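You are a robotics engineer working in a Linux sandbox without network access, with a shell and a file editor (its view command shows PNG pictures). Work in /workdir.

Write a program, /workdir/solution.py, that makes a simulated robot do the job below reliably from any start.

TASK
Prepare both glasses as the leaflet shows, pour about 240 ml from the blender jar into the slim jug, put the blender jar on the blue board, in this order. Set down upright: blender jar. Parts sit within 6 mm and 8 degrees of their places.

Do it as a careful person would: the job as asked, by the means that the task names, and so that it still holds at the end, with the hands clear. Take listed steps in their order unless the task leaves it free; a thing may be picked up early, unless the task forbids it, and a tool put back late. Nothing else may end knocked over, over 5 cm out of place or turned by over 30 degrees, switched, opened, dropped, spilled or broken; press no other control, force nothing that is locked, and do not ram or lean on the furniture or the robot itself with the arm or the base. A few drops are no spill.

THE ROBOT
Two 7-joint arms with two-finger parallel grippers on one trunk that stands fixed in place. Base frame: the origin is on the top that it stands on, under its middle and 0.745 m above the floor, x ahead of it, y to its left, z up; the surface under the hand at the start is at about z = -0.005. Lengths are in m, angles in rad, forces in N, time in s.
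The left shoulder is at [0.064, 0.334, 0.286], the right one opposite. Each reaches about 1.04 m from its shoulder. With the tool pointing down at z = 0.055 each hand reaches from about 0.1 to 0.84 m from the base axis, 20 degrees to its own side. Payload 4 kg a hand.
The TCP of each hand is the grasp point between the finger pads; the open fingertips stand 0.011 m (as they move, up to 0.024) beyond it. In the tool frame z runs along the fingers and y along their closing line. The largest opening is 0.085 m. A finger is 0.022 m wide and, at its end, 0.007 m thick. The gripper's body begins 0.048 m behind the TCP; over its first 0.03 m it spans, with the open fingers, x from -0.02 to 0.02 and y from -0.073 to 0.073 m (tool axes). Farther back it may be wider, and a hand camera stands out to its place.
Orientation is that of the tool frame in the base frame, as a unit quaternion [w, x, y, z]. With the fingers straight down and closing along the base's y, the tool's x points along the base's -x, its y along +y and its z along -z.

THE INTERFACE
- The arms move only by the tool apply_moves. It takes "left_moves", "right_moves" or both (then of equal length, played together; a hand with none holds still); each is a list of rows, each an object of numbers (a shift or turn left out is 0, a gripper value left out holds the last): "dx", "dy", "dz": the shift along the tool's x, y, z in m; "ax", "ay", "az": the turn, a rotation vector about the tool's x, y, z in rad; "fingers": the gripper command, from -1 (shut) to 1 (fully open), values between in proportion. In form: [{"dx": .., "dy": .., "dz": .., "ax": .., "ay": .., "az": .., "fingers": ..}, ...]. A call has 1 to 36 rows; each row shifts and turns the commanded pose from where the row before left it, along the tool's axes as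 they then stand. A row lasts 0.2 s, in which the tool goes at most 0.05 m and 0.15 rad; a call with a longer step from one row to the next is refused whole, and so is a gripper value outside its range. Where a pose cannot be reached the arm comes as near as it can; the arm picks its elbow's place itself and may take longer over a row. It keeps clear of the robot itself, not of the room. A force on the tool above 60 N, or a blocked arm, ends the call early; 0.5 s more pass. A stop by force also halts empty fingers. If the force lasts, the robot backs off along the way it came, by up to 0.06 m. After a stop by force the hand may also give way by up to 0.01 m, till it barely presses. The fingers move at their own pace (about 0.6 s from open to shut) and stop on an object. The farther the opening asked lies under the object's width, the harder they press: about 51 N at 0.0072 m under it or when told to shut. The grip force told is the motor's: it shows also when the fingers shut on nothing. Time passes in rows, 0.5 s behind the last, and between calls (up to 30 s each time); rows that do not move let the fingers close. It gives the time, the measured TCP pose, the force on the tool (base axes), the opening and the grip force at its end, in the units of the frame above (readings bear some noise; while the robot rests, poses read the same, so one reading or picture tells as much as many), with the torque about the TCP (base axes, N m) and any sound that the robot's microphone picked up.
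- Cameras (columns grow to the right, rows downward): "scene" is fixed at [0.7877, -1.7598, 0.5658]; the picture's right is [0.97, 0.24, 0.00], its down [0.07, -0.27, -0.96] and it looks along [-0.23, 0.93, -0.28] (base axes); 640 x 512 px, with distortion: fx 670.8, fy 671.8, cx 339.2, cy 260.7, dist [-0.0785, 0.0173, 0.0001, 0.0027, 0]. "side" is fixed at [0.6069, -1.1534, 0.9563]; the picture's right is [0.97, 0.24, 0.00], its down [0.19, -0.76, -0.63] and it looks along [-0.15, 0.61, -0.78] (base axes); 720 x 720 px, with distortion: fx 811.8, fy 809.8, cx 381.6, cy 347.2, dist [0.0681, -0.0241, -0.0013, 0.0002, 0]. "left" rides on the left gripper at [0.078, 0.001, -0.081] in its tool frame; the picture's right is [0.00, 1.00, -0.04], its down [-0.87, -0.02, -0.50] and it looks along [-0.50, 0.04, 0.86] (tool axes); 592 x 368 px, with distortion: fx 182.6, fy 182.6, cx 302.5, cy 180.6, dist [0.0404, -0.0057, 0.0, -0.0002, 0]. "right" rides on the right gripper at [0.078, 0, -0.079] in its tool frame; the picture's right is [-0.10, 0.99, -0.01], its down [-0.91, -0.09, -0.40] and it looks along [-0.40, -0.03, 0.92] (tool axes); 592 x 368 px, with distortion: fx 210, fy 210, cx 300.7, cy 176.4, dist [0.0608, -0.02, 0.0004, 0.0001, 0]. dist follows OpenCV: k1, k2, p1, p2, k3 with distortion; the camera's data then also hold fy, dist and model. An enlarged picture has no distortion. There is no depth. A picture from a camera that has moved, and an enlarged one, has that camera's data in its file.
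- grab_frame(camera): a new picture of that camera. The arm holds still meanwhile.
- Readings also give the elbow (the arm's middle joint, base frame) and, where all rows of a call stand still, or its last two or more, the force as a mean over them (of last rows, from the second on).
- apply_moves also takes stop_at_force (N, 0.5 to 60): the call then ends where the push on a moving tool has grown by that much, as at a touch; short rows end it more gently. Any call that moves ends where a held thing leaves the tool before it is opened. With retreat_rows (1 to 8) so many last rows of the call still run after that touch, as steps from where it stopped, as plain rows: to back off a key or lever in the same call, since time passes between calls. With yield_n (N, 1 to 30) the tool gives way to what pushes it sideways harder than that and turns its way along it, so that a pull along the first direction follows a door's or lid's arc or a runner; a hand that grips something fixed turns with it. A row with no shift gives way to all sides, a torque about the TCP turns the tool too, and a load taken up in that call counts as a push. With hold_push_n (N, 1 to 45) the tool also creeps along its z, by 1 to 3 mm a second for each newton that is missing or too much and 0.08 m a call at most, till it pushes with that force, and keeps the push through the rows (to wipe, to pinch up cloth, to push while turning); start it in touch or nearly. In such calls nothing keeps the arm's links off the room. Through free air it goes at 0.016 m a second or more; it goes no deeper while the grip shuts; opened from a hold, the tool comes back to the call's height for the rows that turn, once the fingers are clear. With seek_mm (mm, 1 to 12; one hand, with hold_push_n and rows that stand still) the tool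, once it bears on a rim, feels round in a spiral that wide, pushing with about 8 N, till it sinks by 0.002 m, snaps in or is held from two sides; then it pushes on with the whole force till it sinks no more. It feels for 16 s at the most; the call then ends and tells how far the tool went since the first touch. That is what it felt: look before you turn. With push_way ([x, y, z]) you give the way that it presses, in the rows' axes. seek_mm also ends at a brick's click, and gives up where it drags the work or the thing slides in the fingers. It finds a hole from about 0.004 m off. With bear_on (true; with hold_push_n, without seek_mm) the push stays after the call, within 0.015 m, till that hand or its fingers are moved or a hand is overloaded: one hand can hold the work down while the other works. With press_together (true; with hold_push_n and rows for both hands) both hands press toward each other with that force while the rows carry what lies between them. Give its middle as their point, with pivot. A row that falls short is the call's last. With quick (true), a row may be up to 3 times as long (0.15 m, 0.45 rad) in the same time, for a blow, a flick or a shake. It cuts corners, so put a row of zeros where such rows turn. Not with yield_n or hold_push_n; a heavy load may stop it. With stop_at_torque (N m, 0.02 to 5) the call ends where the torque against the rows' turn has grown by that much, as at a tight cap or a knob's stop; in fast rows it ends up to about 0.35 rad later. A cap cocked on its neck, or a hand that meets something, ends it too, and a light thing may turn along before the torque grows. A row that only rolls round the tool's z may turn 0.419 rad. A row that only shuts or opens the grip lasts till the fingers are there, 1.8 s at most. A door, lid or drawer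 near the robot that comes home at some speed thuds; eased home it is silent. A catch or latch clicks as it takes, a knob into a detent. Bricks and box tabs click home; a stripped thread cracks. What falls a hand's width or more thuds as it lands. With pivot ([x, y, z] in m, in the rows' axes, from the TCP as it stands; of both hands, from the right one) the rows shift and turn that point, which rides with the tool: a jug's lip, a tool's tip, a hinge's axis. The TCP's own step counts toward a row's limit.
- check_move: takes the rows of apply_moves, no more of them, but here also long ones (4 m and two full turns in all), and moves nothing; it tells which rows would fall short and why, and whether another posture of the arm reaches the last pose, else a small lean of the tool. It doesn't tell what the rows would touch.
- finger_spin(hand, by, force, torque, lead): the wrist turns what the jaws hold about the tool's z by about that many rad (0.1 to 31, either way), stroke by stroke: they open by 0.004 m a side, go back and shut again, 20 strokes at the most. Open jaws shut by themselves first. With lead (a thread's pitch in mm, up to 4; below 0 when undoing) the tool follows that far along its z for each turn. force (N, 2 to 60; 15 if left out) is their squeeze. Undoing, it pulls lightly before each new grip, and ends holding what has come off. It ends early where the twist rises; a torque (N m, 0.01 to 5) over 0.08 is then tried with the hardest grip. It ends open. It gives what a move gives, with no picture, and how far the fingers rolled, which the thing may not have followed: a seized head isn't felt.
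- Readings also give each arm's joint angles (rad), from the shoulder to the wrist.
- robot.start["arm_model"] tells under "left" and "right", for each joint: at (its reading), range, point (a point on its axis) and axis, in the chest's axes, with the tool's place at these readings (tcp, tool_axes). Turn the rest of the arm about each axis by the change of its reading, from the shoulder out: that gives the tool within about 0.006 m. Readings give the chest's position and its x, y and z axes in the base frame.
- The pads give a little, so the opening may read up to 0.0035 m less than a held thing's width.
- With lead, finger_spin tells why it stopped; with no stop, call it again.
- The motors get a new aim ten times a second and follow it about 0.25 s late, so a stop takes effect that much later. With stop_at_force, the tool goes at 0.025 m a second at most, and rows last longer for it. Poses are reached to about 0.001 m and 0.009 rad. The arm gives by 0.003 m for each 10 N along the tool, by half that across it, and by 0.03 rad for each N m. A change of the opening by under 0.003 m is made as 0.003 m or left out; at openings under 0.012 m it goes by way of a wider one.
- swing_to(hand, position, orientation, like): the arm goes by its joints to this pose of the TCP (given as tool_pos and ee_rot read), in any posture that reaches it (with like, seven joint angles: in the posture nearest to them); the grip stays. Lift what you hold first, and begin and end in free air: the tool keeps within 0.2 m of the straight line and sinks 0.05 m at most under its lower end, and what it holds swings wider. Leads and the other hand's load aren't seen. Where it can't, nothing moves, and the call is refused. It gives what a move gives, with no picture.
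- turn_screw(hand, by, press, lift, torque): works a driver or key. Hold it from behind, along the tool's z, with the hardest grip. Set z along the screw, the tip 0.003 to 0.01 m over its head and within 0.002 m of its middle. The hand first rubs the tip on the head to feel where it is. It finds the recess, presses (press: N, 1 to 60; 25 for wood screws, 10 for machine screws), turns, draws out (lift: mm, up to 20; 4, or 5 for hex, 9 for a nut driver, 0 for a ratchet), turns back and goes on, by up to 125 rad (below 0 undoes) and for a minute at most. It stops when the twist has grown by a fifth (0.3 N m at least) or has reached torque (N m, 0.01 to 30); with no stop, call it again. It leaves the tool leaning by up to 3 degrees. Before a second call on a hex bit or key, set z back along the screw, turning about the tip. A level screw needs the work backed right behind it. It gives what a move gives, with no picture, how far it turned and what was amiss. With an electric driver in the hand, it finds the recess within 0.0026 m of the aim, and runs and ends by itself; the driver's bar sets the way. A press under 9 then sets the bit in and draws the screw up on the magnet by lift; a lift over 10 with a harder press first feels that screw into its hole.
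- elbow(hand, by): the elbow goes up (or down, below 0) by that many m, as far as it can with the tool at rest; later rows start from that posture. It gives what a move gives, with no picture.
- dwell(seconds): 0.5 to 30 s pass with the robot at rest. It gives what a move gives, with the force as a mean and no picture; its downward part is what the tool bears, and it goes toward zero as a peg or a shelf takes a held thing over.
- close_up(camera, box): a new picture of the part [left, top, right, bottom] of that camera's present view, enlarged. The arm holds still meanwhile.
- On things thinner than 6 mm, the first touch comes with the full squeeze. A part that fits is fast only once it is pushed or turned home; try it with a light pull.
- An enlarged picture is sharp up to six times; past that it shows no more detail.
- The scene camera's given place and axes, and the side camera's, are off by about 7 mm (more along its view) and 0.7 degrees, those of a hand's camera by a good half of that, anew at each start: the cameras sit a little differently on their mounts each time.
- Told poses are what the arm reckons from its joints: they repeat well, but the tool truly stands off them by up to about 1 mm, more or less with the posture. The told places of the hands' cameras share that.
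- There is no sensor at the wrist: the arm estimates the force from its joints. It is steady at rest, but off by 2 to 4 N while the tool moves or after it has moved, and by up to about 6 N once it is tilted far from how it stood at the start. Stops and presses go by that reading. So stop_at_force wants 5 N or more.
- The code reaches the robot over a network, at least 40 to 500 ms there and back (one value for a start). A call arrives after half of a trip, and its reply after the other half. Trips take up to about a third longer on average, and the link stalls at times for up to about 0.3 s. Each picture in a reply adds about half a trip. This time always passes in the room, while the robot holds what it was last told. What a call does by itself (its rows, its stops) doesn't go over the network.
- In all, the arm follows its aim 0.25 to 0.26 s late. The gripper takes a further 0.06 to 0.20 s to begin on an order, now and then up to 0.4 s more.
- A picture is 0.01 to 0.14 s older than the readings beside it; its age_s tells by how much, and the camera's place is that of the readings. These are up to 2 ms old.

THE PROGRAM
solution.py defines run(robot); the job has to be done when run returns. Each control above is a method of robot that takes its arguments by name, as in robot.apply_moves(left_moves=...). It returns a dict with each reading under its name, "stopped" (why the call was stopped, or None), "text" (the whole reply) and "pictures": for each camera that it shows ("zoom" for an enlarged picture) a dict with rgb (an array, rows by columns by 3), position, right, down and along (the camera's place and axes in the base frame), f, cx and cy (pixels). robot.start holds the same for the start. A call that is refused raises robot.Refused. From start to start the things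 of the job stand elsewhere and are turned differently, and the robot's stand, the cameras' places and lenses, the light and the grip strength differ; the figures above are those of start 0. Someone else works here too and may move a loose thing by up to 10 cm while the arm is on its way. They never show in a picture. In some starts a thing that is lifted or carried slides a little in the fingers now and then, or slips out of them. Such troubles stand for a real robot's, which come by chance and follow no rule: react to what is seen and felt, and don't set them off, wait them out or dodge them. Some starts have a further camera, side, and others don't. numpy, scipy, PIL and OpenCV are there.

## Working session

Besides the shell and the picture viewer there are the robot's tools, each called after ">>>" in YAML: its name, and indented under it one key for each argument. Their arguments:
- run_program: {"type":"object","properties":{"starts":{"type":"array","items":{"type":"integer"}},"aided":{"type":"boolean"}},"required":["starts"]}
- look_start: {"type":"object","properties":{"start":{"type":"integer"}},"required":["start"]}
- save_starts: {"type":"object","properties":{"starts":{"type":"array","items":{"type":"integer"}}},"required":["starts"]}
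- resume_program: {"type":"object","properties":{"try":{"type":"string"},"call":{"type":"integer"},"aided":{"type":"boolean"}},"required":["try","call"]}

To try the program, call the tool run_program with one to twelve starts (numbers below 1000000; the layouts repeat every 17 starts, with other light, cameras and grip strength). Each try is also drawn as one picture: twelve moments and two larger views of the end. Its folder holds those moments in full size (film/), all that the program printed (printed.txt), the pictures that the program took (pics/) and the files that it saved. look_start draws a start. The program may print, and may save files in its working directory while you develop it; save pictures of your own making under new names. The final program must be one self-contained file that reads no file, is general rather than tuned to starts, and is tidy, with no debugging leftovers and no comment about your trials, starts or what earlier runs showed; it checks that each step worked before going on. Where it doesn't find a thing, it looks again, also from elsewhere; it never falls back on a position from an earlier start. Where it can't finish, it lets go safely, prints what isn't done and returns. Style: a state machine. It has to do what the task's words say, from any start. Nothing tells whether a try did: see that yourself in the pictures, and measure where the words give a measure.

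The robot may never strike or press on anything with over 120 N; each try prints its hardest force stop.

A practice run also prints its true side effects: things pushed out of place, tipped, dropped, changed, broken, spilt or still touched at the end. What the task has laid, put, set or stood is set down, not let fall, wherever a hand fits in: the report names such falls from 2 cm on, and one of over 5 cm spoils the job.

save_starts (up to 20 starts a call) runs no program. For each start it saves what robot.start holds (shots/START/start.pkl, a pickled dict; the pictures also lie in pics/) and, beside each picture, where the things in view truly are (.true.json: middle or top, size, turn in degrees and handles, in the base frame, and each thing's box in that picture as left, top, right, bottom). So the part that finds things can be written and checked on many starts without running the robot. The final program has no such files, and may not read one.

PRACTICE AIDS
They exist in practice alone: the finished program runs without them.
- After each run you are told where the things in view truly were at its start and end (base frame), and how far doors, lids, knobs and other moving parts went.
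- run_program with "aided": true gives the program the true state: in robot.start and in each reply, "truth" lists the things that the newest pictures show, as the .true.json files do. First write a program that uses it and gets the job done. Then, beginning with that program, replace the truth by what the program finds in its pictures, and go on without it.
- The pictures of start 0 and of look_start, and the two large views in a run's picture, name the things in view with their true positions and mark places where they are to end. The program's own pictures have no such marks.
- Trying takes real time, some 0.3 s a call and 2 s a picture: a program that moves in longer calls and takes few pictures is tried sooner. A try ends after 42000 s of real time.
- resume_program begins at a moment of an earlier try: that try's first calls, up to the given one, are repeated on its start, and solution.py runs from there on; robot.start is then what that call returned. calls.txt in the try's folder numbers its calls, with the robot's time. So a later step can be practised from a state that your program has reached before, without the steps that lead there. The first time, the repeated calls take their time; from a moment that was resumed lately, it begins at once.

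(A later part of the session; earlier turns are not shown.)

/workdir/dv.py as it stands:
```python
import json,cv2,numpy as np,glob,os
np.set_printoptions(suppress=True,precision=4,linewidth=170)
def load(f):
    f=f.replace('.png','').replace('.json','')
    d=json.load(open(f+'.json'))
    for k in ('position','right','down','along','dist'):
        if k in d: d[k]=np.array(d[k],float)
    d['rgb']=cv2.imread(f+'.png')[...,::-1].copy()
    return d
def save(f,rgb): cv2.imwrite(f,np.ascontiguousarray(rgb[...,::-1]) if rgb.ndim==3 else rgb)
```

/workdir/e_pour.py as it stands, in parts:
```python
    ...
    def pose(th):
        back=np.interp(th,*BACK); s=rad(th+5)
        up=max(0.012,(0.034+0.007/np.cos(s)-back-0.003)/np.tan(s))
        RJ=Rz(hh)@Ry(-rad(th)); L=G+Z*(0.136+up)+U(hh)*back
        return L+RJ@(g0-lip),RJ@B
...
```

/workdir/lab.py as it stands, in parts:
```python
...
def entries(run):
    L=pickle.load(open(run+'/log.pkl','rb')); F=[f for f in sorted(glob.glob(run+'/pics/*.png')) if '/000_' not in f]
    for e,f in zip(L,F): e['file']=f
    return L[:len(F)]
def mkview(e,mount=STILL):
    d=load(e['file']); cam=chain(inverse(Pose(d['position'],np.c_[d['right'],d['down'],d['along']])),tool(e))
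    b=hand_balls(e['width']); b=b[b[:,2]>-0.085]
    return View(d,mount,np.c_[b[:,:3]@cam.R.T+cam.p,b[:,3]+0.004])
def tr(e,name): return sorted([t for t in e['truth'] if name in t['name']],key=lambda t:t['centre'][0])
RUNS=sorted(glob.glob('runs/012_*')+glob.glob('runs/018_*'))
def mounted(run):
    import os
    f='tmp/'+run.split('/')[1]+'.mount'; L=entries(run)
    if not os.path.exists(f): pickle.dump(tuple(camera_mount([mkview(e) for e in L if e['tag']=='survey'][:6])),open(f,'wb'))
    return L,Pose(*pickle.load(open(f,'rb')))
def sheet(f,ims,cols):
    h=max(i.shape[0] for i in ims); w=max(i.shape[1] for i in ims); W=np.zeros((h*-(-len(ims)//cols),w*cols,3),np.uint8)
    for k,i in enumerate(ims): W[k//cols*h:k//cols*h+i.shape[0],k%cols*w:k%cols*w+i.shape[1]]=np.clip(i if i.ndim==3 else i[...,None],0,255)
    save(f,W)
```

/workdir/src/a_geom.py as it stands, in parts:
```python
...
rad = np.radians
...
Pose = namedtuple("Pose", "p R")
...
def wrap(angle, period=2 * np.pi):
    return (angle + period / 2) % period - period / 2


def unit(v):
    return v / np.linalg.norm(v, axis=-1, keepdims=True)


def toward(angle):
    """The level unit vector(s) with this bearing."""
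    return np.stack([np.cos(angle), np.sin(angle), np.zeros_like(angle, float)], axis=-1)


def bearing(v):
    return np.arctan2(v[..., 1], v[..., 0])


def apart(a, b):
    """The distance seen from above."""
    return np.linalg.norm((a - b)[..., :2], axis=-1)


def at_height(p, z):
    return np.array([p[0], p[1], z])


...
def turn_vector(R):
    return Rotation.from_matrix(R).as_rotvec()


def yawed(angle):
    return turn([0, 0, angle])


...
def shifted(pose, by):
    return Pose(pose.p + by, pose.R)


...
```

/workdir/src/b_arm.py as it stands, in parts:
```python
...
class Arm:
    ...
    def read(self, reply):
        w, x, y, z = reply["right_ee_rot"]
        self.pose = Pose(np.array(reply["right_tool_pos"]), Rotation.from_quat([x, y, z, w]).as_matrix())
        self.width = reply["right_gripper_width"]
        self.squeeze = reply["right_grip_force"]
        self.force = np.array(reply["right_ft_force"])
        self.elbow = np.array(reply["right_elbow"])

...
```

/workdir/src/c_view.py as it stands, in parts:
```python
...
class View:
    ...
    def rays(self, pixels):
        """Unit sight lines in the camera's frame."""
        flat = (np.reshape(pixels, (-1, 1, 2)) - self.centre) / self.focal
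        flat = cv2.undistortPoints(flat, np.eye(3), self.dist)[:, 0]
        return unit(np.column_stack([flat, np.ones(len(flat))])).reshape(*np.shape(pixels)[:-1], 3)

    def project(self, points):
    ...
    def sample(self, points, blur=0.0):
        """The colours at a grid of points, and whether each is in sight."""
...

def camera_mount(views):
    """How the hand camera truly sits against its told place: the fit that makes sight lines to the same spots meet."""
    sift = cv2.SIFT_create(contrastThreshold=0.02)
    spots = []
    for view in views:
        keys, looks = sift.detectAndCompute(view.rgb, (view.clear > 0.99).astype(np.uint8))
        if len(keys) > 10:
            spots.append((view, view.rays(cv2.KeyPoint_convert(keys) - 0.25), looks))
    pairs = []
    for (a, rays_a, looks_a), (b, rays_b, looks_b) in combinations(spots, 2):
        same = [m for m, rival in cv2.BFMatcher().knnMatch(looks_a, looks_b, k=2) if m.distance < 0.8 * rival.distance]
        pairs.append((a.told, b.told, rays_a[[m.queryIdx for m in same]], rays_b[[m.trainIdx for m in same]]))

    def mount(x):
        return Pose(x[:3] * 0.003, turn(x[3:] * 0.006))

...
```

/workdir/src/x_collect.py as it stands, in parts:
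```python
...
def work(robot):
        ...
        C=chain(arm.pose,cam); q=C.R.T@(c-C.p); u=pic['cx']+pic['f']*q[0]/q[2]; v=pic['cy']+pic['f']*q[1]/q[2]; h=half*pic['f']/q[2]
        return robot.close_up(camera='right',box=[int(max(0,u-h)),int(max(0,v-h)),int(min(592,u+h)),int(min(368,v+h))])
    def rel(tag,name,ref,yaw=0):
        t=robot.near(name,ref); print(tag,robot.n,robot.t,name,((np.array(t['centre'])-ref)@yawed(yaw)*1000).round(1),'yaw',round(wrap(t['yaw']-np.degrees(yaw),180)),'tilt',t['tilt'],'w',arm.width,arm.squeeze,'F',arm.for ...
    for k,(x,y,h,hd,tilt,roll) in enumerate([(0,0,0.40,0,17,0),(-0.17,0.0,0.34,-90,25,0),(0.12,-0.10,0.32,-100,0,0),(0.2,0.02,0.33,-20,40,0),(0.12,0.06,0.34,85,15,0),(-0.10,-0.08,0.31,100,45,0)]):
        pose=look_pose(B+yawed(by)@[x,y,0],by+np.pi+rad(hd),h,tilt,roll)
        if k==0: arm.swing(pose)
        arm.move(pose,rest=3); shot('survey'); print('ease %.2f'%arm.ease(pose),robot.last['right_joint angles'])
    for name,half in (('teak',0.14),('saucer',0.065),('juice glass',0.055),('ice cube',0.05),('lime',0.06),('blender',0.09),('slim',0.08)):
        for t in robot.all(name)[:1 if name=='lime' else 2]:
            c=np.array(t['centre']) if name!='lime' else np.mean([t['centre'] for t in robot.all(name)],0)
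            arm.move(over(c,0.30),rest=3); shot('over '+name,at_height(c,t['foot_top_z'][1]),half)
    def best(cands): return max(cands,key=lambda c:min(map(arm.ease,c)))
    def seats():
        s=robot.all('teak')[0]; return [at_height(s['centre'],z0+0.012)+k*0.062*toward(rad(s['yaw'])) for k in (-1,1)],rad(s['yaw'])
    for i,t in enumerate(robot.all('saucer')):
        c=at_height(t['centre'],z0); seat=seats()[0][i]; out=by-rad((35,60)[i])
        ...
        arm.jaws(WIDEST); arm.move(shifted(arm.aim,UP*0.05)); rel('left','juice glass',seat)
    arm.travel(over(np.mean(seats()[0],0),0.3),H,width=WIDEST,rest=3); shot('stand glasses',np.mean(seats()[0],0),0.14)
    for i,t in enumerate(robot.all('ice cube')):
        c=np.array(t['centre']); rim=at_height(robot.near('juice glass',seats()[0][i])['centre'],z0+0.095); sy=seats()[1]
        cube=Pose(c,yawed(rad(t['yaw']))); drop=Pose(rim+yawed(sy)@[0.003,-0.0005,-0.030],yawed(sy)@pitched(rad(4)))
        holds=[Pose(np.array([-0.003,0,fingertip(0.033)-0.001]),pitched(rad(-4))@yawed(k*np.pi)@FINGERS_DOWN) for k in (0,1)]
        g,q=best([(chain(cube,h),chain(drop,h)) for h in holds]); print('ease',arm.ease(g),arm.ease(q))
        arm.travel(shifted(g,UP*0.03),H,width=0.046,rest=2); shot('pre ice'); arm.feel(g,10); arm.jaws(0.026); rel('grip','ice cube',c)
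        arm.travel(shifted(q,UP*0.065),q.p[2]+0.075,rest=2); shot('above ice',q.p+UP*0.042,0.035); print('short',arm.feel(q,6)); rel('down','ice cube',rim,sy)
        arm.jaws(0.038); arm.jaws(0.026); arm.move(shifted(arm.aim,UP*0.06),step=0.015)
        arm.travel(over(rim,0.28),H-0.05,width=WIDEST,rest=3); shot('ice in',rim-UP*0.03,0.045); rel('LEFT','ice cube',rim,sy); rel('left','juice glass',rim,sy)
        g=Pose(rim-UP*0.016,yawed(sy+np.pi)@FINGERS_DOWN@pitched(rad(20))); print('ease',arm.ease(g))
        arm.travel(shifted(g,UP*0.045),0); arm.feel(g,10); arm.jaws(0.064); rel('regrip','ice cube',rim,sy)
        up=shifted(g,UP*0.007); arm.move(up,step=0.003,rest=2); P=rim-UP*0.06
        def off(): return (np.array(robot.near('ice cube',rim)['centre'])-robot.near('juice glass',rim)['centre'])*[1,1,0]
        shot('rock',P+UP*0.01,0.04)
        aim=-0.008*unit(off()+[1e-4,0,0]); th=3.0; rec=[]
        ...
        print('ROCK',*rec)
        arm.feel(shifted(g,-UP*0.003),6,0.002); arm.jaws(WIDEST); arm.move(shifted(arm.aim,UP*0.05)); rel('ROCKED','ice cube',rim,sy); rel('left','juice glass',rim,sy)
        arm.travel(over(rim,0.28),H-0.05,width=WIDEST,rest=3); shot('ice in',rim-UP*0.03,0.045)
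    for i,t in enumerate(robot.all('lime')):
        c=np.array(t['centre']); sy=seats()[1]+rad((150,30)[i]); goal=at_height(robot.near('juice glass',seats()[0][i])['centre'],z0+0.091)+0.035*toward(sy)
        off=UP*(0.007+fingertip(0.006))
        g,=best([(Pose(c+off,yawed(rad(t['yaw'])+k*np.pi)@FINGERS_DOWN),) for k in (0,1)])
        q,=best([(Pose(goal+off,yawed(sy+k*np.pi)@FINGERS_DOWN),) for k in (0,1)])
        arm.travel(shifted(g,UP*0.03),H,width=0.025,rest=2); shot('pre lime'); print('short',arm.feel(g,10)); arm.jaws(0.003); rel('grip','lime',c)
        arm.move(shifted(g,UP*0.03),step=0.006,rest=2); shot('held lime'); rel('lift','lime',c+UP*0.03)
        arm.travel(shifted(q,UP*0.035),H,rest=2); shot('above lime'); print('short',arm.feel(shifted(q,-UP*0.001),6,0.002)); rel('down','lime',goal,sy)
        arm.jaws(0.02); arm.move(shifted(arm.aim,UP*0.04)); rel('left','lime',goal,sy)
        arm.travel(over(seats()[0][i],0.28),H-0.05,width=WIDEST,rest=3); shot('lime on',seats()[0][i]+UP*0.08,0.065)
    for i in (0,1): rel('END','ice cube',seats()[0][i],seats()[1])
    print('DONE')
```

```bash
cd /workdir && python3 - <<'E'
s=open('src/c_view.py').read()
s=s.replace('''def camera_mount(views):''','''def grid(frame, half, step):
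    """Points on the frame's xy plane, to `half` either side of its origin; columns run along x."""
    along = np.arange(-round(half / step), round(half / step) + 1) * step
    return frame.p + along[None, :, None] * frame.R[:, 0] + along[:, None, None] * frame.R[:, 1]


def camera_mount(views, board):''')
s=s.replace('''        keys, looks = sift.detectAndCompute(view.rgb, (view.clear > 0.99).astype(np.uint8))
        if len(keys) > 10:
            spots.append((view, view.rays(cv2.KeyPoint_convert(keys) - 0.25), looks))''','''        rgb, clear = view.sample(plane)
        keys, looks = sift.detectAndCompute(rgb.astype(np.uint8), cv2.erode(np.uint8(clear > 0.99), np.ones((9, 9))))
        if len(keys) > 10:
            places = plane[0, 0] + cv2.KeyPoint_convert(keys) * step @ board.R.T[:2]
            spots.append((view, unit((places - view.pose.p) @ view.pose.R), looks))''')
s=s.replace('''    sift = cv2.SIFT_create(contrastThreshold=0.02)
''','''    sift = cv2.SIFT_create(contrastThreshold=0.015, enable_precise_upscale=True)
    step = 0.0015
    plane = grid(board, 0.6, step)
''')
open('src/c_view.py','w').write(s)
s=open('lab.py').read()
s=s.replace("=='survey'][:6])","=='survey'][:6],board(L))").replace("RUNS=","def board(L):\n    b=tr(L[0],'blue board')[0]; return Pose(at_height(b['centre'],b['foot_top_z'][1]),yawed(rad(b['yaw'])))\nRUNS=")
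open('lab.py','w').write(s)
E
python3 - <<'E'
exec(open('lab.py').read())
for run in RUNS:
    L=entries(run); V=[mkview(e) for e in L if e['tag']=='survey']; t=time.time(); m=camera_mount(V,board(L)); t=time.time()-t
    out=[m]+[camera_mount([V[i] for i in s],board(L)) for s in ((0,1,3,4),(0,2,3,5))]
    print(run,*['%s %s |'%((m.p*1000).round(1),np.degrees(turn_vector(m.R)).round(2)) for m in out],round(t,1))
B=board(L); sheet('tmp/a.png',[(lambda a:(a[0]*a[1][...,None])[::-1][70:-70])(v.sample(grid(B,0.46,0.002))) for v in V],3)
E
```

```text
runs/012_start1 [-1.1  1.6 -3.1] [ 0.05 -0.31  0.08] | [-0.8  1.4  2.6] [ 0.02 -0.25  0.19] | [ 0.3  1.1 -2.7] [ 0.05 -0.32  0.27] | 1.2
runs/012_start11 [ 3.4  3.2 -5.7] [ 0.15  0.29 -0.31] | [ 4.3  5.4 -0.2] [ 0.42  0.31 -0.08] | [ 4.1  3.  -5.7] [ 0.15  0.25 -0.19] | 1.1
runs/012_start5 [-1.7  1.5 -2.9] [-0.02  0.07  0.21] | [-1.3  0.3 -2.4] [-0.17  0.02  0.13] | [-1.2  1.7 -3.1] [0.01 0.09 0.27] | 1.0
runs/012_start9 [3.9 3.2 7.2] [ 0.29 -0.03  0.04] | [3.1 2.9 5.2] [ 0.17 -0.01 -0.04] | [3.8 2.6 6.7] [ 0.17 -0.05 -0.  ] | 1.0
runs/018_start0 [-2.   0.1  1.9] [ 0.25  0.19 -0.08] | [-0.3  0.7 -1.3] [ 0.3  -0.06 -0.  ] | [-2.  -0.2  1.9] [ 0.21  0.19 -0.02] | 0.9
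runs/018_start13 [ 3.4  1.4 -0.3] [-0.12 -0.06 -0.4 ] | [ 2.1  2.2 -0.6] [-0.04  0.01 -0.4 ] | [ 3.9  0.9 -0.4] [-0.16 -0.15 -0.33] | 1.1
runs/018_start22 [0.4 2.9 3.4] [-0.23  0.21  0.04] | [1.5 2.  2.9] [-0.36  0.09 -0.03] | [0.7 2.9 3.7] [-0.22  0.24  0.1 ] | 1.0
runs/018_start3 [-3.3  2.5 -2. ] [-0.06 -0.36 -0.2 ] | [ -1.8   9.1 -13.2] [ 0.56 -0.76 -0.18] | [-3.9 -0.4 -0.8] [-0.37 -0.34  0.09] | 1.0
runs/018_start7 [-0.5 -0.2  2.2] [-0.1 -0.1  0.3] | [ 2.2 -2.4 19. ] [-0.4  -0.11  0.51] | [ 1.6 -1.1  1.7] [-0.13 -0.12  0.59] | 1.2
```

View /workdir/tmp/a.png

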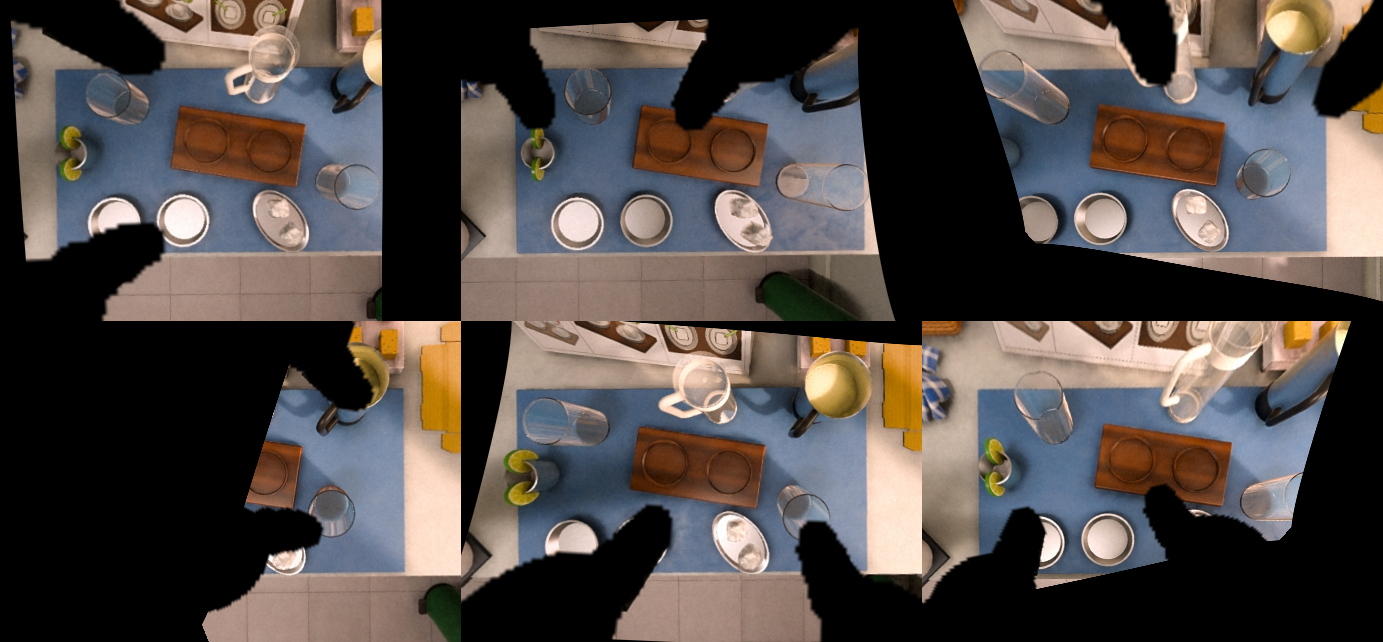

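```bash
cd /workdir && python3 - <<'E'
exec(open('lab.py').read())
ims=[]
for run in [RUNS[i] for i in (0,3,5,8)]:
    L,m=mounted(run); z0=board(L).p[2]
    for name,z,half in (('teak',0.014,0.135),('saucer',0.018,0.06),('juice glass',0.079,0.045),('lime',0.045,0.06),('blender',0.113,0.09),('slim',0.136,0.08)):
        e=[e for e in L if e['tag']=='over '+name][0]; t=tr(e,name)[0]; c=np.array(t['centre']); a=rad(t['yaw'])
        if name=='lime': c=np.mean([t['centre'] for t in tr(e,name)],0)
        c=c-{'blender':0.0205,'slim':0.0195}.get(name,0)*toward(a)
        rgb,cl=mkview(e,m).sample(grid(Pose(at_height(c,z0+z),yawed(a)),half,half/130),1); ims.append((rgb*cl[...,None])[::-1])
sheet('tmp/a.png',ims,6)
E
```

```text
(no output)
```

View /workdir/tmp/a.png

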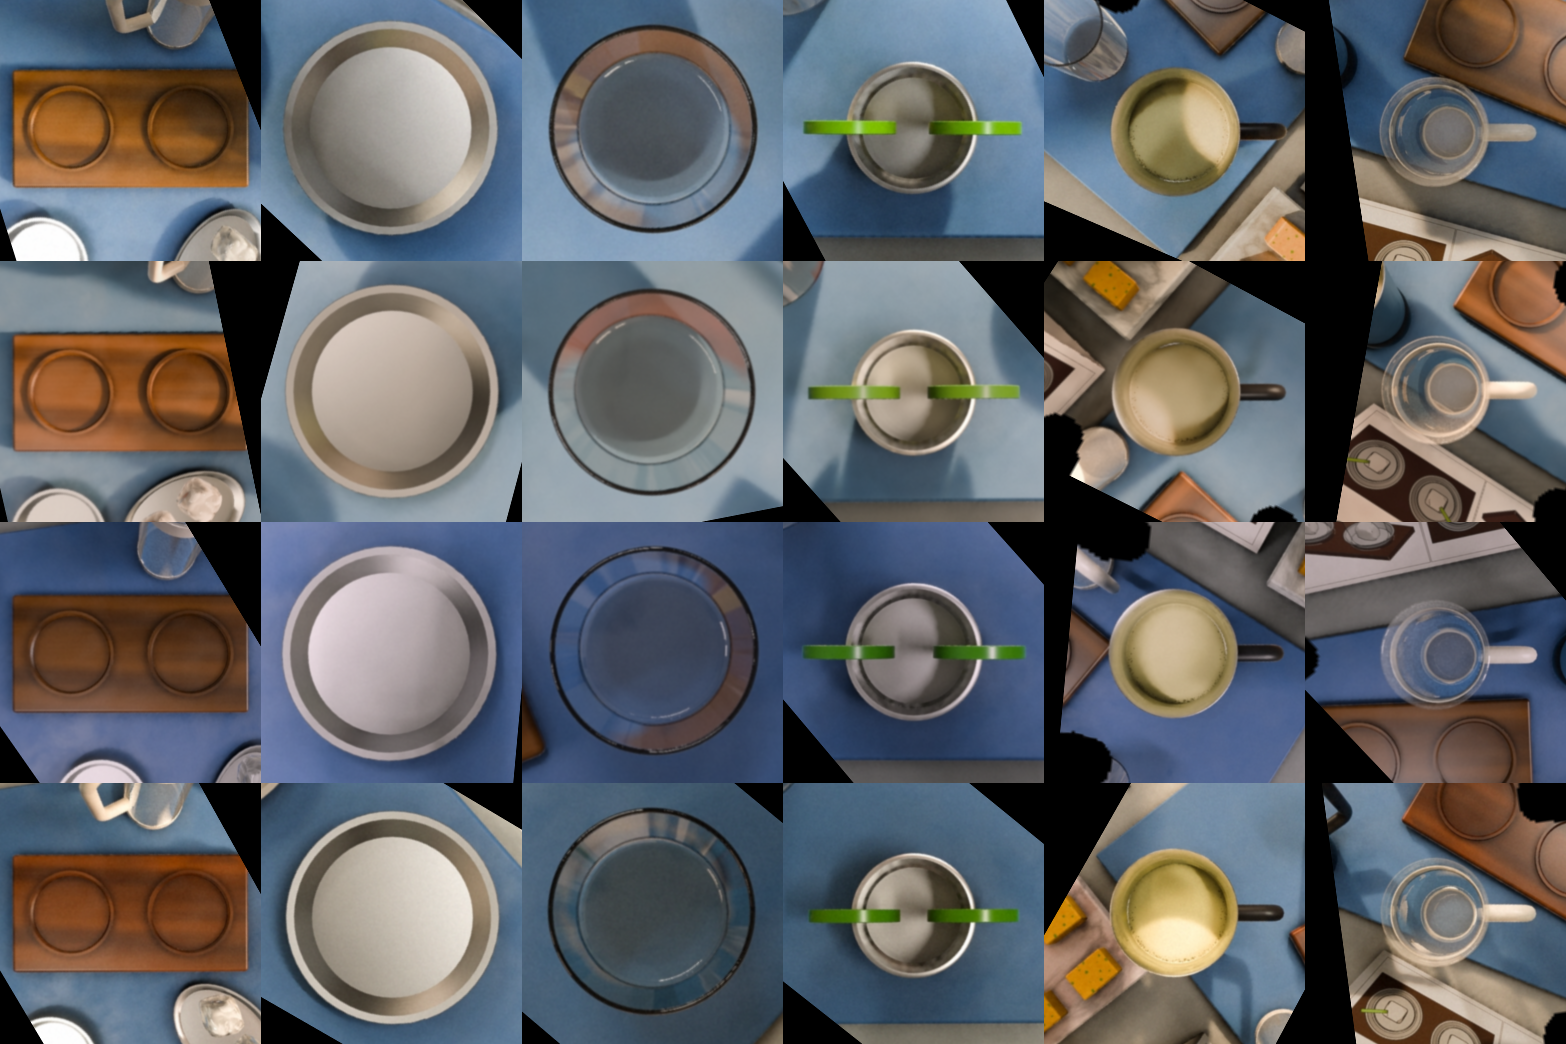

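```bash
cd /workdir && ls src && cat >> src/c_view.py <<'E'


def edges(views, frame, half, step):
    """The edges that the views agree on, if they lie in the frame's xy plane.

    Each cell holds a vector at twice the angle of the edge's normal, whatever the contrast or its sign.
    """
    points = grid(frame, half, step)
    total, sight = np.zeros((*points.shape[:2], 2), np.float32), np.zeros(points.shape[:2], np.float32)
    for view in views:
        rgb, clear = view.sample(points, 0.5 * step * view.focal[0] / np.linalg.norm(frame.p - view.pose.p))
        shade = cv2.GaussianBlur(np.log(rgb + 20), (0, 0), 0.6)
        gx, gy = cv2.Scharr(shade, -1, 1, 0) / 32, cv2.Scharr(shade, -1, 0, 1) / 32
        around = cv2.GaussianBlur((gx * gx + gy * gy).mean(2), (0, 0), 2.0)
        clear = cv2.erode(clear, np.ones((5, 5)))
        total += np.dstack([(gx * gx - gy * gy).mean(2), 2 * (gx * gy).mean(2)]) * (clear / (around + 1e-4))[..., None]
        sight += clear
    return total / np.maximum(sight, max(1, len(views) / 3))[..., None]
E
python3 - <<'E'
exec(open('lab.py').read())
# radius x height maps of ring edge strength, mean over runs (close-ups | survey)
ims=[]
for name,zs in (('teak',np.arange(0,0.03,0.002)),('saucer',np.arange(0,0.03,0.002)),('juice glass',np.arange(0,0.09,0.003)),('blender',np.arange(0,0.125,0.003)),('slim',np.arange(0,0.15,0.003))):
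  for kind,step in (('over '+name,0.0005),('survey',0.001)):
    rs=np.arange(0.02,0.056,0.0005); A=np.zeros((len(zs),len(rs)))
    for run in RUNS[::2]:
        L,m=mounted(run); z0=board(L).p[2]
        E=[e for e in L if e['tag']==kind]; E=E if kind=='survey' else E[:1]; t=tr(E[0],name)[0]; a=rad(t['yaw'])
        c=np.array(t['centre'])-{'blender':0.0205,'slim':0.0195,'teak':0.062}.get(name,0)*toward(a); V=[mkview(e,m) for e in E]
        for i,z in enumerate(zs):
            F=edges(V,Pose(at_height(c,z0+z),np.eye(3)),0.06,step); th=np.linspace(0,2*np.pi,180,endpoint=False)
            S=cv2.remap(F,np.float32((0.06+rs[:,None]*np.cos(th))/step),np.float32((0.06+rs[:,None]*np.sin(th))/step),cv2.INTER_LINEAR)
            A[i]+=(S[...,0]*np.cos(2*th)+S[...,1]*np.sin(2*th)).mean(1)/5
    im=cv2.applyColorMap(np.uint8(np.clip(A[::-1]*150,0,255)),cv2.COLORMAP_INFERNO)[...,::-1]
    dz=zs[1]-zs[0]; im=cv2.resize(im,(len(rs)*4,int(len(zs)*dz*3000)),interpolation=cv2.INTER_LINEAR)
    for r in range(20,56,5): cv2.line(im,((r-20)*8+2,0),((r-20)*8+2,999),(0,120,0),1); cv2.putText(im,str(r),((r-20)*8+3,10),0,0.35,(255,255,255))
    for z in range(0,150,20): y=int(im.shape[0]-dz*1500-z*3); cv2.line(im,(0,y),(999,y),(0,120,0),1); cv2.putText(im,str(z),(262,y),0,0.35,(255,255,255))
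    ims.append(im)
sheet('tmp/a.png',ims[0::2]+ims[1::2],5)
E
```

```text
a_geom.py
b_arm.py
c_view.py
x_collect.py
x_ice.py
x_spy.py
```

View /workdir/tmp/a.png

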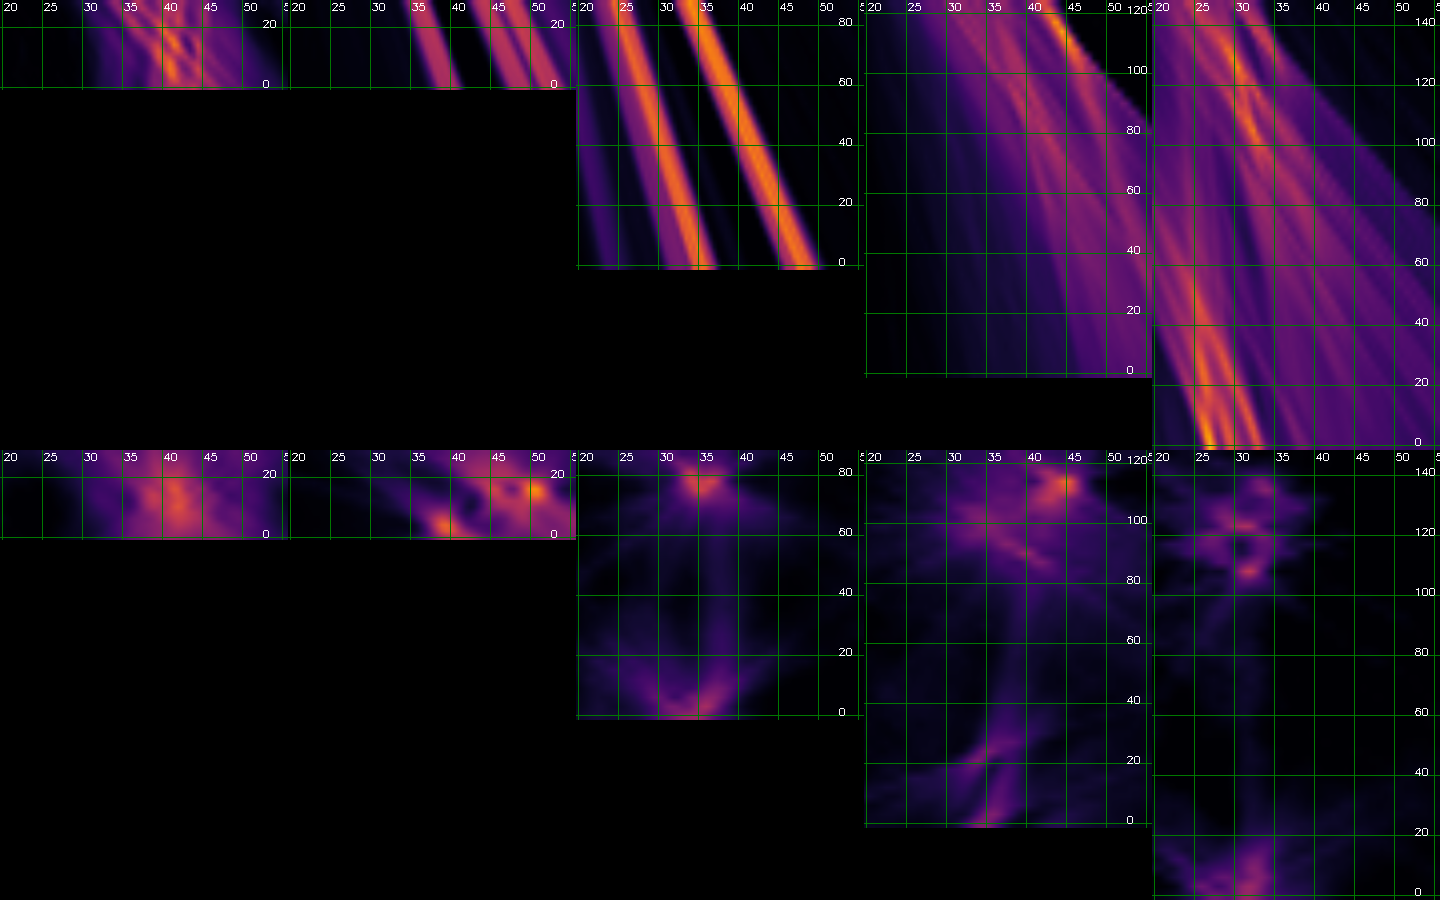

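```bash
cd /workdir && python3 - <<'E'
exec(open('lab.py').read())
ims=[]
for run in RUNS[4:]:
    L,m=mounted(run)
    for tag,k in (('ice in',0),('rock',0),('rock',1),('above ice',-1),('pre ice',0)):
        e=[e for e in L if e['tag']==tag][k]; im=load(e['file'])['rgb']
        if tag=='pre ice': im=im[80:280,200:400]
        ims.append(cv2.resize(im,(250,250),interpolation=cv2.INTER_AREA))
    E=[e for r in ('runs/018_start0','runs/018_start7') for e in entries(r) if e['tag'] in ('above lime','pre lime')]
    ims.append(cv2.resize(load(E[[0,1,3,5,7][RUNS.index(run)-4]]['file'])['rgb'][130:330,200:400],(250,250),interpolation=cv2.INTER_CUBIC))
sheet('tmp/a.png',ims,6)
E
```

```text
(no output)
```

View /workdir/tmp/a.png

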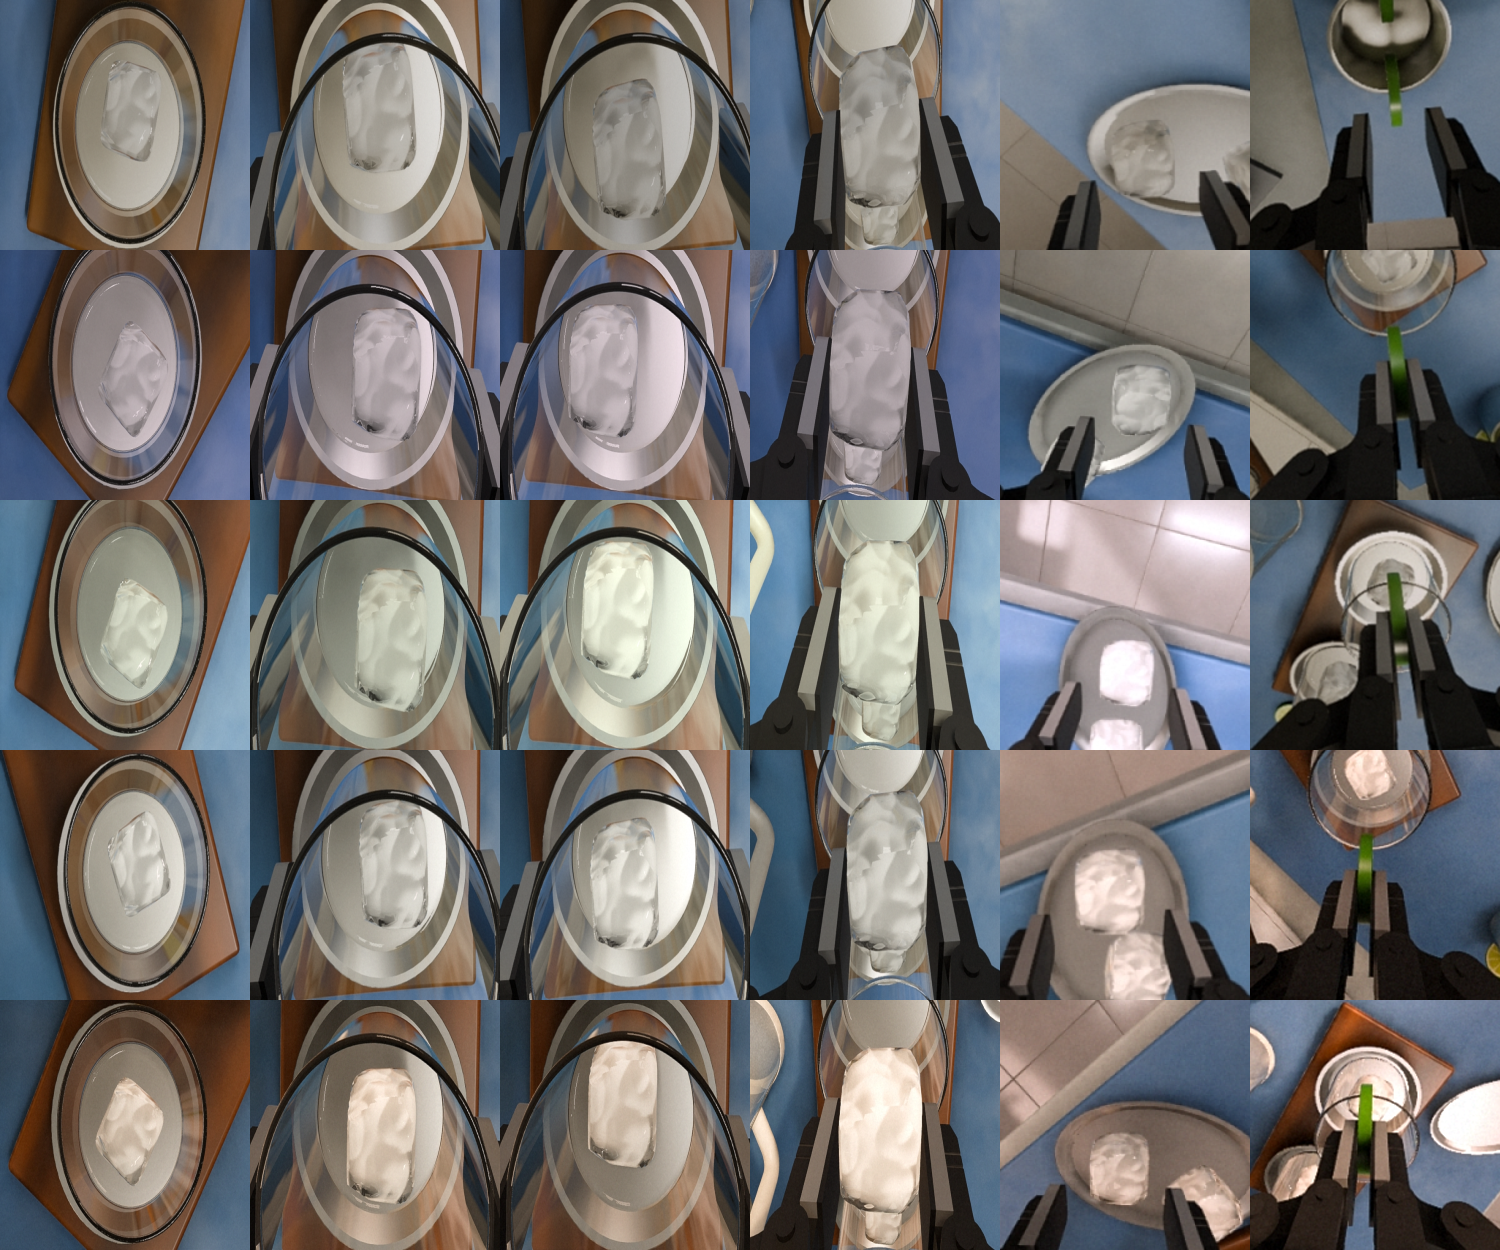

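```bash
cd /workdir && tail -5 src/c_view.py && cat >> src/c_view.py <<'E'


def stencil(lines, cells, step):
    """Polylines (complex x + iy) drawn the way `edges` would show them."""
    drawn = np.zeros((2 * cells + 1, 2 * cells + 1), complex)
    for line in lines:
        run = np.r_[0, np.cumsum(np.abs(np.diff(line)))]
        points = np.interp(np.arange(0, run[-1], step / 3), run, line) / step
        spots = np.round(points[1:] + cells * (1 + 1j))
        np.add.at(drawn, (spots.imag.astype(int), spots.real.astype(int)), -np.exp(2j * np.angle(np.diff(points))))
    return np.dstack([drawn.real, drawn.imag]).astype(np.float32)


def scan(shape, views, guess, reach, step, turns=(0.0,), count=1):
    """The poses near the guess, shifted and turned in its xy plane, where the shape's outlines fit best.

    A shape maps the eye's place (in the thing's frame) to its outlines: {height: polylines}.
    """
    eye = (np.mean([view.pose.p for view in views], 0) - guess.p) @ guess.R
    cells = int(max(np.abs(line).max() for lines in shape(eye).values() for line in lines) / step * 1.15) + 2
    span = round(reach / step)
    fields = {z: edges(views, shifted(guess, z * guess.R[:, 2]), (cells + span) * step, step) for z in shape(eye)}
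    scores = []
    for angle in turns:
        drawn = {z: stencil([line * np.exp(1j * angle) for line in lines], cells, step)
                 for z, lines in shape(eye @ yawed(angle)).items()}
        score = sum(cv2.matchTemplate(fields[z], drawn[z], cv2.TM_CCORR) for z in drawn)
        scores.append(cv2.GaussianBlur(score, (0, 0), 0.6) / sum(np.linalg.norm(d, axis=2).sum() for d in drawn.values()))
    best, which = np.max(scores, 0), np.argmax(scores, 0)
    places = grid(guess, span * step, step)
    found = []
    for _ in range(count):
        cell = np.unravel_index(best.argmax(), best.shape)
        found.append(Match(Pose(places[cell], guess.R @ yawed(turns[which[cell]])), best[cell]))
        best[np.linalg.norm(places - places[cell], axis=2) < 0.03] = 0
    return found
E
python3 - <<'E'
s=open('/workdir/src/a_geom.py').read()
if 'Match =' not in s: s=s.replace('STILL = ','Match = namedtuple("Match", "pose score")\nSTILL = ')
open('/workdir/src/a_geom.py','w').write(s)
E
cat > src/d_shapes.py <<'E'


# ---------------------------------------------------------------- the things

ROUND = np.exp(1j * np.linspace(0, 2 * np.pi, 73))


def oblong(x, y):
    return np.array([x + 1j * y, -x + 1j * y, -x - 1j * y, x - 1j * y, x + 1j * y])


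def bar(inner, outer, half):
    """A handle's top bar from above: two sides and a round end."""
    return np.r_[inner - 1j * half, outer - half - 1j * half * ROUND[:37:4], inner + 1j * half]


def fixed(outlines):
    return lambda eye: outlines


BOARD = fixed({0.0: [oblong(0.35, 0.185)]})
STAND = fixed({0.0115: [oblong(0.125, 0.0625), 0.041 * ROUND - 0.062, 0.041 * ROUND + 0.062]})
SAUCER = fixed({0.016: [0.05 * ROUND, 0.0463 * ROUND], 0.004: [0.0393 * ROUND]})
GLASS = fixed({0.078: [0.0358 * ROUND, 0.0346 * ROUND], 0.003: [0.035 * ROUND]})
DISH = fixed({0.011: [0.0695 * ROUND.real + 0.0425j * ROUND.imag]})
JAR = fixed({0.113: [0.045 * ROUND], 0.104: [bar(0.046, 0.08, 0.0063)]})
JUG = fixed({0.135: [0.0335 * ROUND], 0.123: [0.031 * ROUND], 0.118: [bar(0.036, 0.071, 0.006)],
             0.108: [0.0315 * ROUND], 0.003: [0.0322 * ROUND, 0.0265 * ROUND]})
E
cat > t1.py <<'E'
exec(open('lab.py').read())
def tpose(t,z0):
    a=rad(t['yaw']); return Pose(at_height(np.array(t['centre'])-{'blender jar':0.0205,'slim jug':0.0195}.get(t['name'],0)*toward(a),z0),yawed(a))
for run in RUNS:
    L,m=mounted(run); B=board(L); z0=B.p[2]; E=[e for e in L if e['tag']=='survey']; V=[mkview(e,m) for e in E]; print(run[5:],end=': '); t0=time.time(); fine=[]
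    for name,S,n,turns in (('teak',STAND,1,rad(np.arange(-45,46,2))),('saucer',SAUCER,2,[0]),('juice glass',GLASS,2,[0]),('blender',JAR,1,rad(np.arange(0,360,4))),('slim',JUG,1,rad(np.arange(0,360,4)))):
        F=scan(S,V,B,0.42,0.002,turns,n+1); T=[tpose(t,z0) for t in tr(E[-1],name)]
        print(name[:4],' '.join('%.2f(%.0f,%.0f)'%(f.score,1000*min(apart(f.pose.p,t.p) for t in T),np.degrees(wrap(bearing(f.pose.R[:,0])-bearing(T[0].R[:,0])))*(n==1)) for f in F[:n]),'/%.2f'%F[n].score,end=' | ')
        for e,t in zip([e for e in L if e['tag']=='over '+name],T):
            f=scan(S,[mkview(e,m)],t,0.01,0.0005,rad(np.arange(-3,3.1,0.25)) if n==1 else [0])[0]; d=(f.pose.p-t.p)*1000
            fine.append('%.2f(%.1f,%.1f)'%(f.score,*d[:2]))
    print(round(time.time()-t0)); print('     ',*fine)
E
python3 t1.py
```

```text
        around = cv2.GaussianBlur((gx * gx + gy * gy).mean(2), (0, 0), 2.0)
        clear = cv2.erode(clear, np.ones((5, 5)))
        total += np.dstack([(gx * gx - gy * gy).mean(2), 2 * (gx * gy).mean(2)]) * (clear / (around + 1e-4))[..., None]
        sight += clear
    return total / np.maximum(sight, max(1, len(views) / 3))[..., None]
012_start1: teak 1.15(2,1) /0.66 | sauc 1.24(2,0) 1.23(1,0) /0.67 | juic 0.97(1,-0) 0.97(3,-0) /0.40 | blen 1.04(2,2) /0.35 | slim 0.63(1,-0) /0.36 | 15
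      0.98(3.6,0.1) 1.65(0.2,-1.1) 1.69(1.7,0.5) 1.34(0.2,1.0) 1.33(1.8,0.4) 1.38(1.1,0.4) 1.17(1.8,0.1)
012_start11: teak 1.23(2,0) /0.60 | sauc 1.25(1,-0) 1.20(2,-0) /0.66 | juic 1.01(3,0) 1.00(2,0) /0.56 | blen 1.15(1,-2) /0.39 | slim 0.84(1,0) /0.44 | 15
      1.19(1.4,-0.8) 1.55(0.2,-1.0) 1.54(-0.5,0.1) 1.33(0.5,0.2) 1.42(-1.0,-0.3) 1.31(-0.9,-0.3) 1.15(-0.4,-0.2)
012_start5: teak 1.23(1,1) /0.57 | sauc 1.22(1,0) 1.21(1,0) /0.66 | juic 0.95(1,-0) 0.88(2,-0) /0.39 | blen 1.07(1,-2) /0.37 | slim 0.55(1,-1) /0.37 | 16
      1.07(2.0,-1.5) 1.82(0.4,-0.6) 1.73(-0.1,1.1) 1.35(-0.3,0.4) 1.42(-0.4,-0.3) 1.49(0.2,0.4) 1.17(-0.0,0.5)
012_start9: teak 1.11(2,1) /0.56 | sauc 1.18(0,-0) 1.10(1,-0) /0.77 | juic 0.99(4,-0) 0.97(3,-0) /0.47 | blen 0.91(1,-5) /0.48 | slim 0.58(2,0) /0.33 | 15
      1.09(1.0,-1.1) 1.28(-0.5,0.2) 1.32(-1.1,0.0) 1.42(-0.5,0.1) 1.39(-1.1,-1.1) 1.16(-0.1,-1.0) 1.27(0.2,-1.1)
018_start0: teak 1.23(0,1) /0.55 | sauc 1.36(1,-0) 1.06(1,-0) /0.66 | juic 0.92(3,0) 0.88(2,0) /0.50 | blen 1.24(1,2) /0.41 | slim 0.77(1,3) /0.39 | 15
      1.14(1.4,-0.7) 1.92(-0.0,-1.1) 1.92(-0.8,-1.3) 1.29(-0.3,0.4) 1.29(-0.5,-0.4) 1.51(-0.6,-0.4) 1.16(0.4,-0.3)
018_start13: teak 1.19(1,1) /0.53 | sauc 1.36(1,-0) 1.26(1,-0) /0.66 | juic 1.03(1,-0) 1.00(2,-0) /0.48 | blen 1.01(2,0) /0.37 | slim 0.77(2,2) /0.38 | 14
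      1.01(0.5,-2.0) 1.84(-0.4,-1.0) 1.84(-1.0,0.2) 1.35(-0.6,0.4) 1.42(-1.0,0.0) 1.51(-1.3,-0.6) 1.23(-1.6,-0.2)
018_start22: teak 1.27(1,1) /0.58 | sauc 1.28(1,0) 1.22(1,0) /0.64 | juic 0.91(1,-0) 0.91(3,-0) /0.39 | blen 1.15(1,-2) /0.37 | slim 0.69(2,3) /0.36 | 14
      1.00(1.7,-1.2) 1.91(-0.3,1.1) 1.87(-0.8,0.8) 1.28(-0.3,0.4) 1.26(-0.1,-0.7) 1.56(0.0,0.0) 1.11(-0.0,0.5)
018_start3: teak 1.25(2,1) /0.58 | sauc 1.32(1,-0) 1.26(2,-0) /0.66 | juic 1.01(3,-0) 0.98(1,-0) /0.55 | blen 1.02(1,3) /0.39 | slim 0.68(2,1) /0.38 | 14
      0.97(2.5,1.0) 1.91(0.9,1.3) 1.90(1.6,1.3) 1.31(0.0,1.8) 1.36(0.4,1.0) 1.66(-0.1,1.0) 1.11(0.9,1.1)
018_start7: teak 1.17(2,0) /0.63 | sauc 1.30(2,0) 1.08(1,0) /0.60 | juic 0.94(2,-0) 0.89(2,-0) /0.44 | blen 0.99(1,8) /0.39 | slim 0.71(3,2) /0.35 | 15
      0.96(2.1,-0.3) 1.39(-0.7,1.9) 1.43(0.0,0.0) 1.27(-0.5,0.0) 1.40(0.5,0.1) 1.06(1.6,-0.3) 1.23(0.3,-0.7)
```

```bash
cd /workdir && cat >> lab.py <<'E'
def tpose(t,z0=None):
    a=rad(t['yaw']); c=np.array(t['centre'])-{'blender jar':0.0205,'slim jug':0.0195}.get(t['name'],0)*toward(a)
    return Pose(c if z0 is None else at_height(c,z0),yawed(a))
def target(e,v,name):
    T=tr(e,name); h,w=v.rgb.shape[:2]
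    return min(T,key=lambda t:np.linalg.norm(v.project(np.array(t['centre']))-[w/2,h/2]))
E
python3 - <<'E'
exec(open('lab.py').read())
ims=[]
for tags in (('over ice cube',),('ice in',),('rock',),('above ice',)):
    A=[];G=[]
    for run in RUNS:
        L,m=mounted(run)
        for e in L:
            if e['tag'] in tags and (tags[0]=='over ice cube' or '018' in run):
                v=mkview(e,m); t=target(e,v,'ice cube'); P=tpose(t)
                rgb,_=v.sample(grid(P,0.032,0.0002),0.6); g=np.log(rgb.mean(2)+20); g=g-cv2.GaussianBlur(g,(0,0),15); g/=g[90:230,90:230].std(); g=np.clip(g,-3,3)
                A.append(g)
    ref=A[0]
    for it in range(3):
        Bs=[]
        for g in A:
            r=cv2.matchTemplate(g[50:-50,50:-50],ref[70:-70,70:-70],cv2.TM_CCOEFF_NORMED); y,x=np.unravel_index(r.argmax(),r.shape); Bs.append(np.roll(g,(20-y,20-x),(0,1)))
        ref=np.mean(Bs,0)
    gm=np.mean([np.hypot(*np.gradient(cv2.GaussianBlur(b,(0,0),1))) for b in Bs],0)
    for im in (128+50*ref,gm*600):
        im=np.dstack([np.clip(im[::-1],0,255)]*3).astype(np.uint8).copy()
        for k in range(10,321,50): im[k,::3]=(0,255,0); im[::3,k]=(0,255,0)
        ims.append(im)
sheet('tmp/a.png',ims[0::2]+ims[1::2],4)
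# stand edge profiles
PX=0;PY=0;PR=0
for run in RUNS:
    L,m=mounted(run); z0=board(L).p[2]; e=[e for e in L if e['tag']=='over teak'][0]; v=mkview(e,m); P=tpose(tr(e,'teak')[0],z0+0.012)
    F=edges([v],P,0.135,0.0005); c=270
    px=F[c-100:c+100,:,0].mean(0); py=-F[:,c-200:c+200,0].mean(1)
    pk=lambda p,a,b:(a+np.argmax(p[a:b])-c)/2
    print(run[5:],pk(px,8,35),pk(px,505,533),pk(py,130,160),pk(py,380,410))
E
```

```text
012_start1 -123.0 121.5 -59.5 63.0
012_start11 -123.0 120.5 -62.0 63.0
012_start5 -122.5 122.0 -62.0 61.0
012_start9 -121.0 119.5 -62.5 62.5
018_start0 -123.0 121.5 -62.0 63.0
018_start13 -123.0 121.5 -62.5 60.0
018_start22 -122.5 122.5 -62.0 61.5
018_start3 -123.5 121.5 -60.5 65.5
018_start7 -123.0 120.5 -61.0 61.0
```

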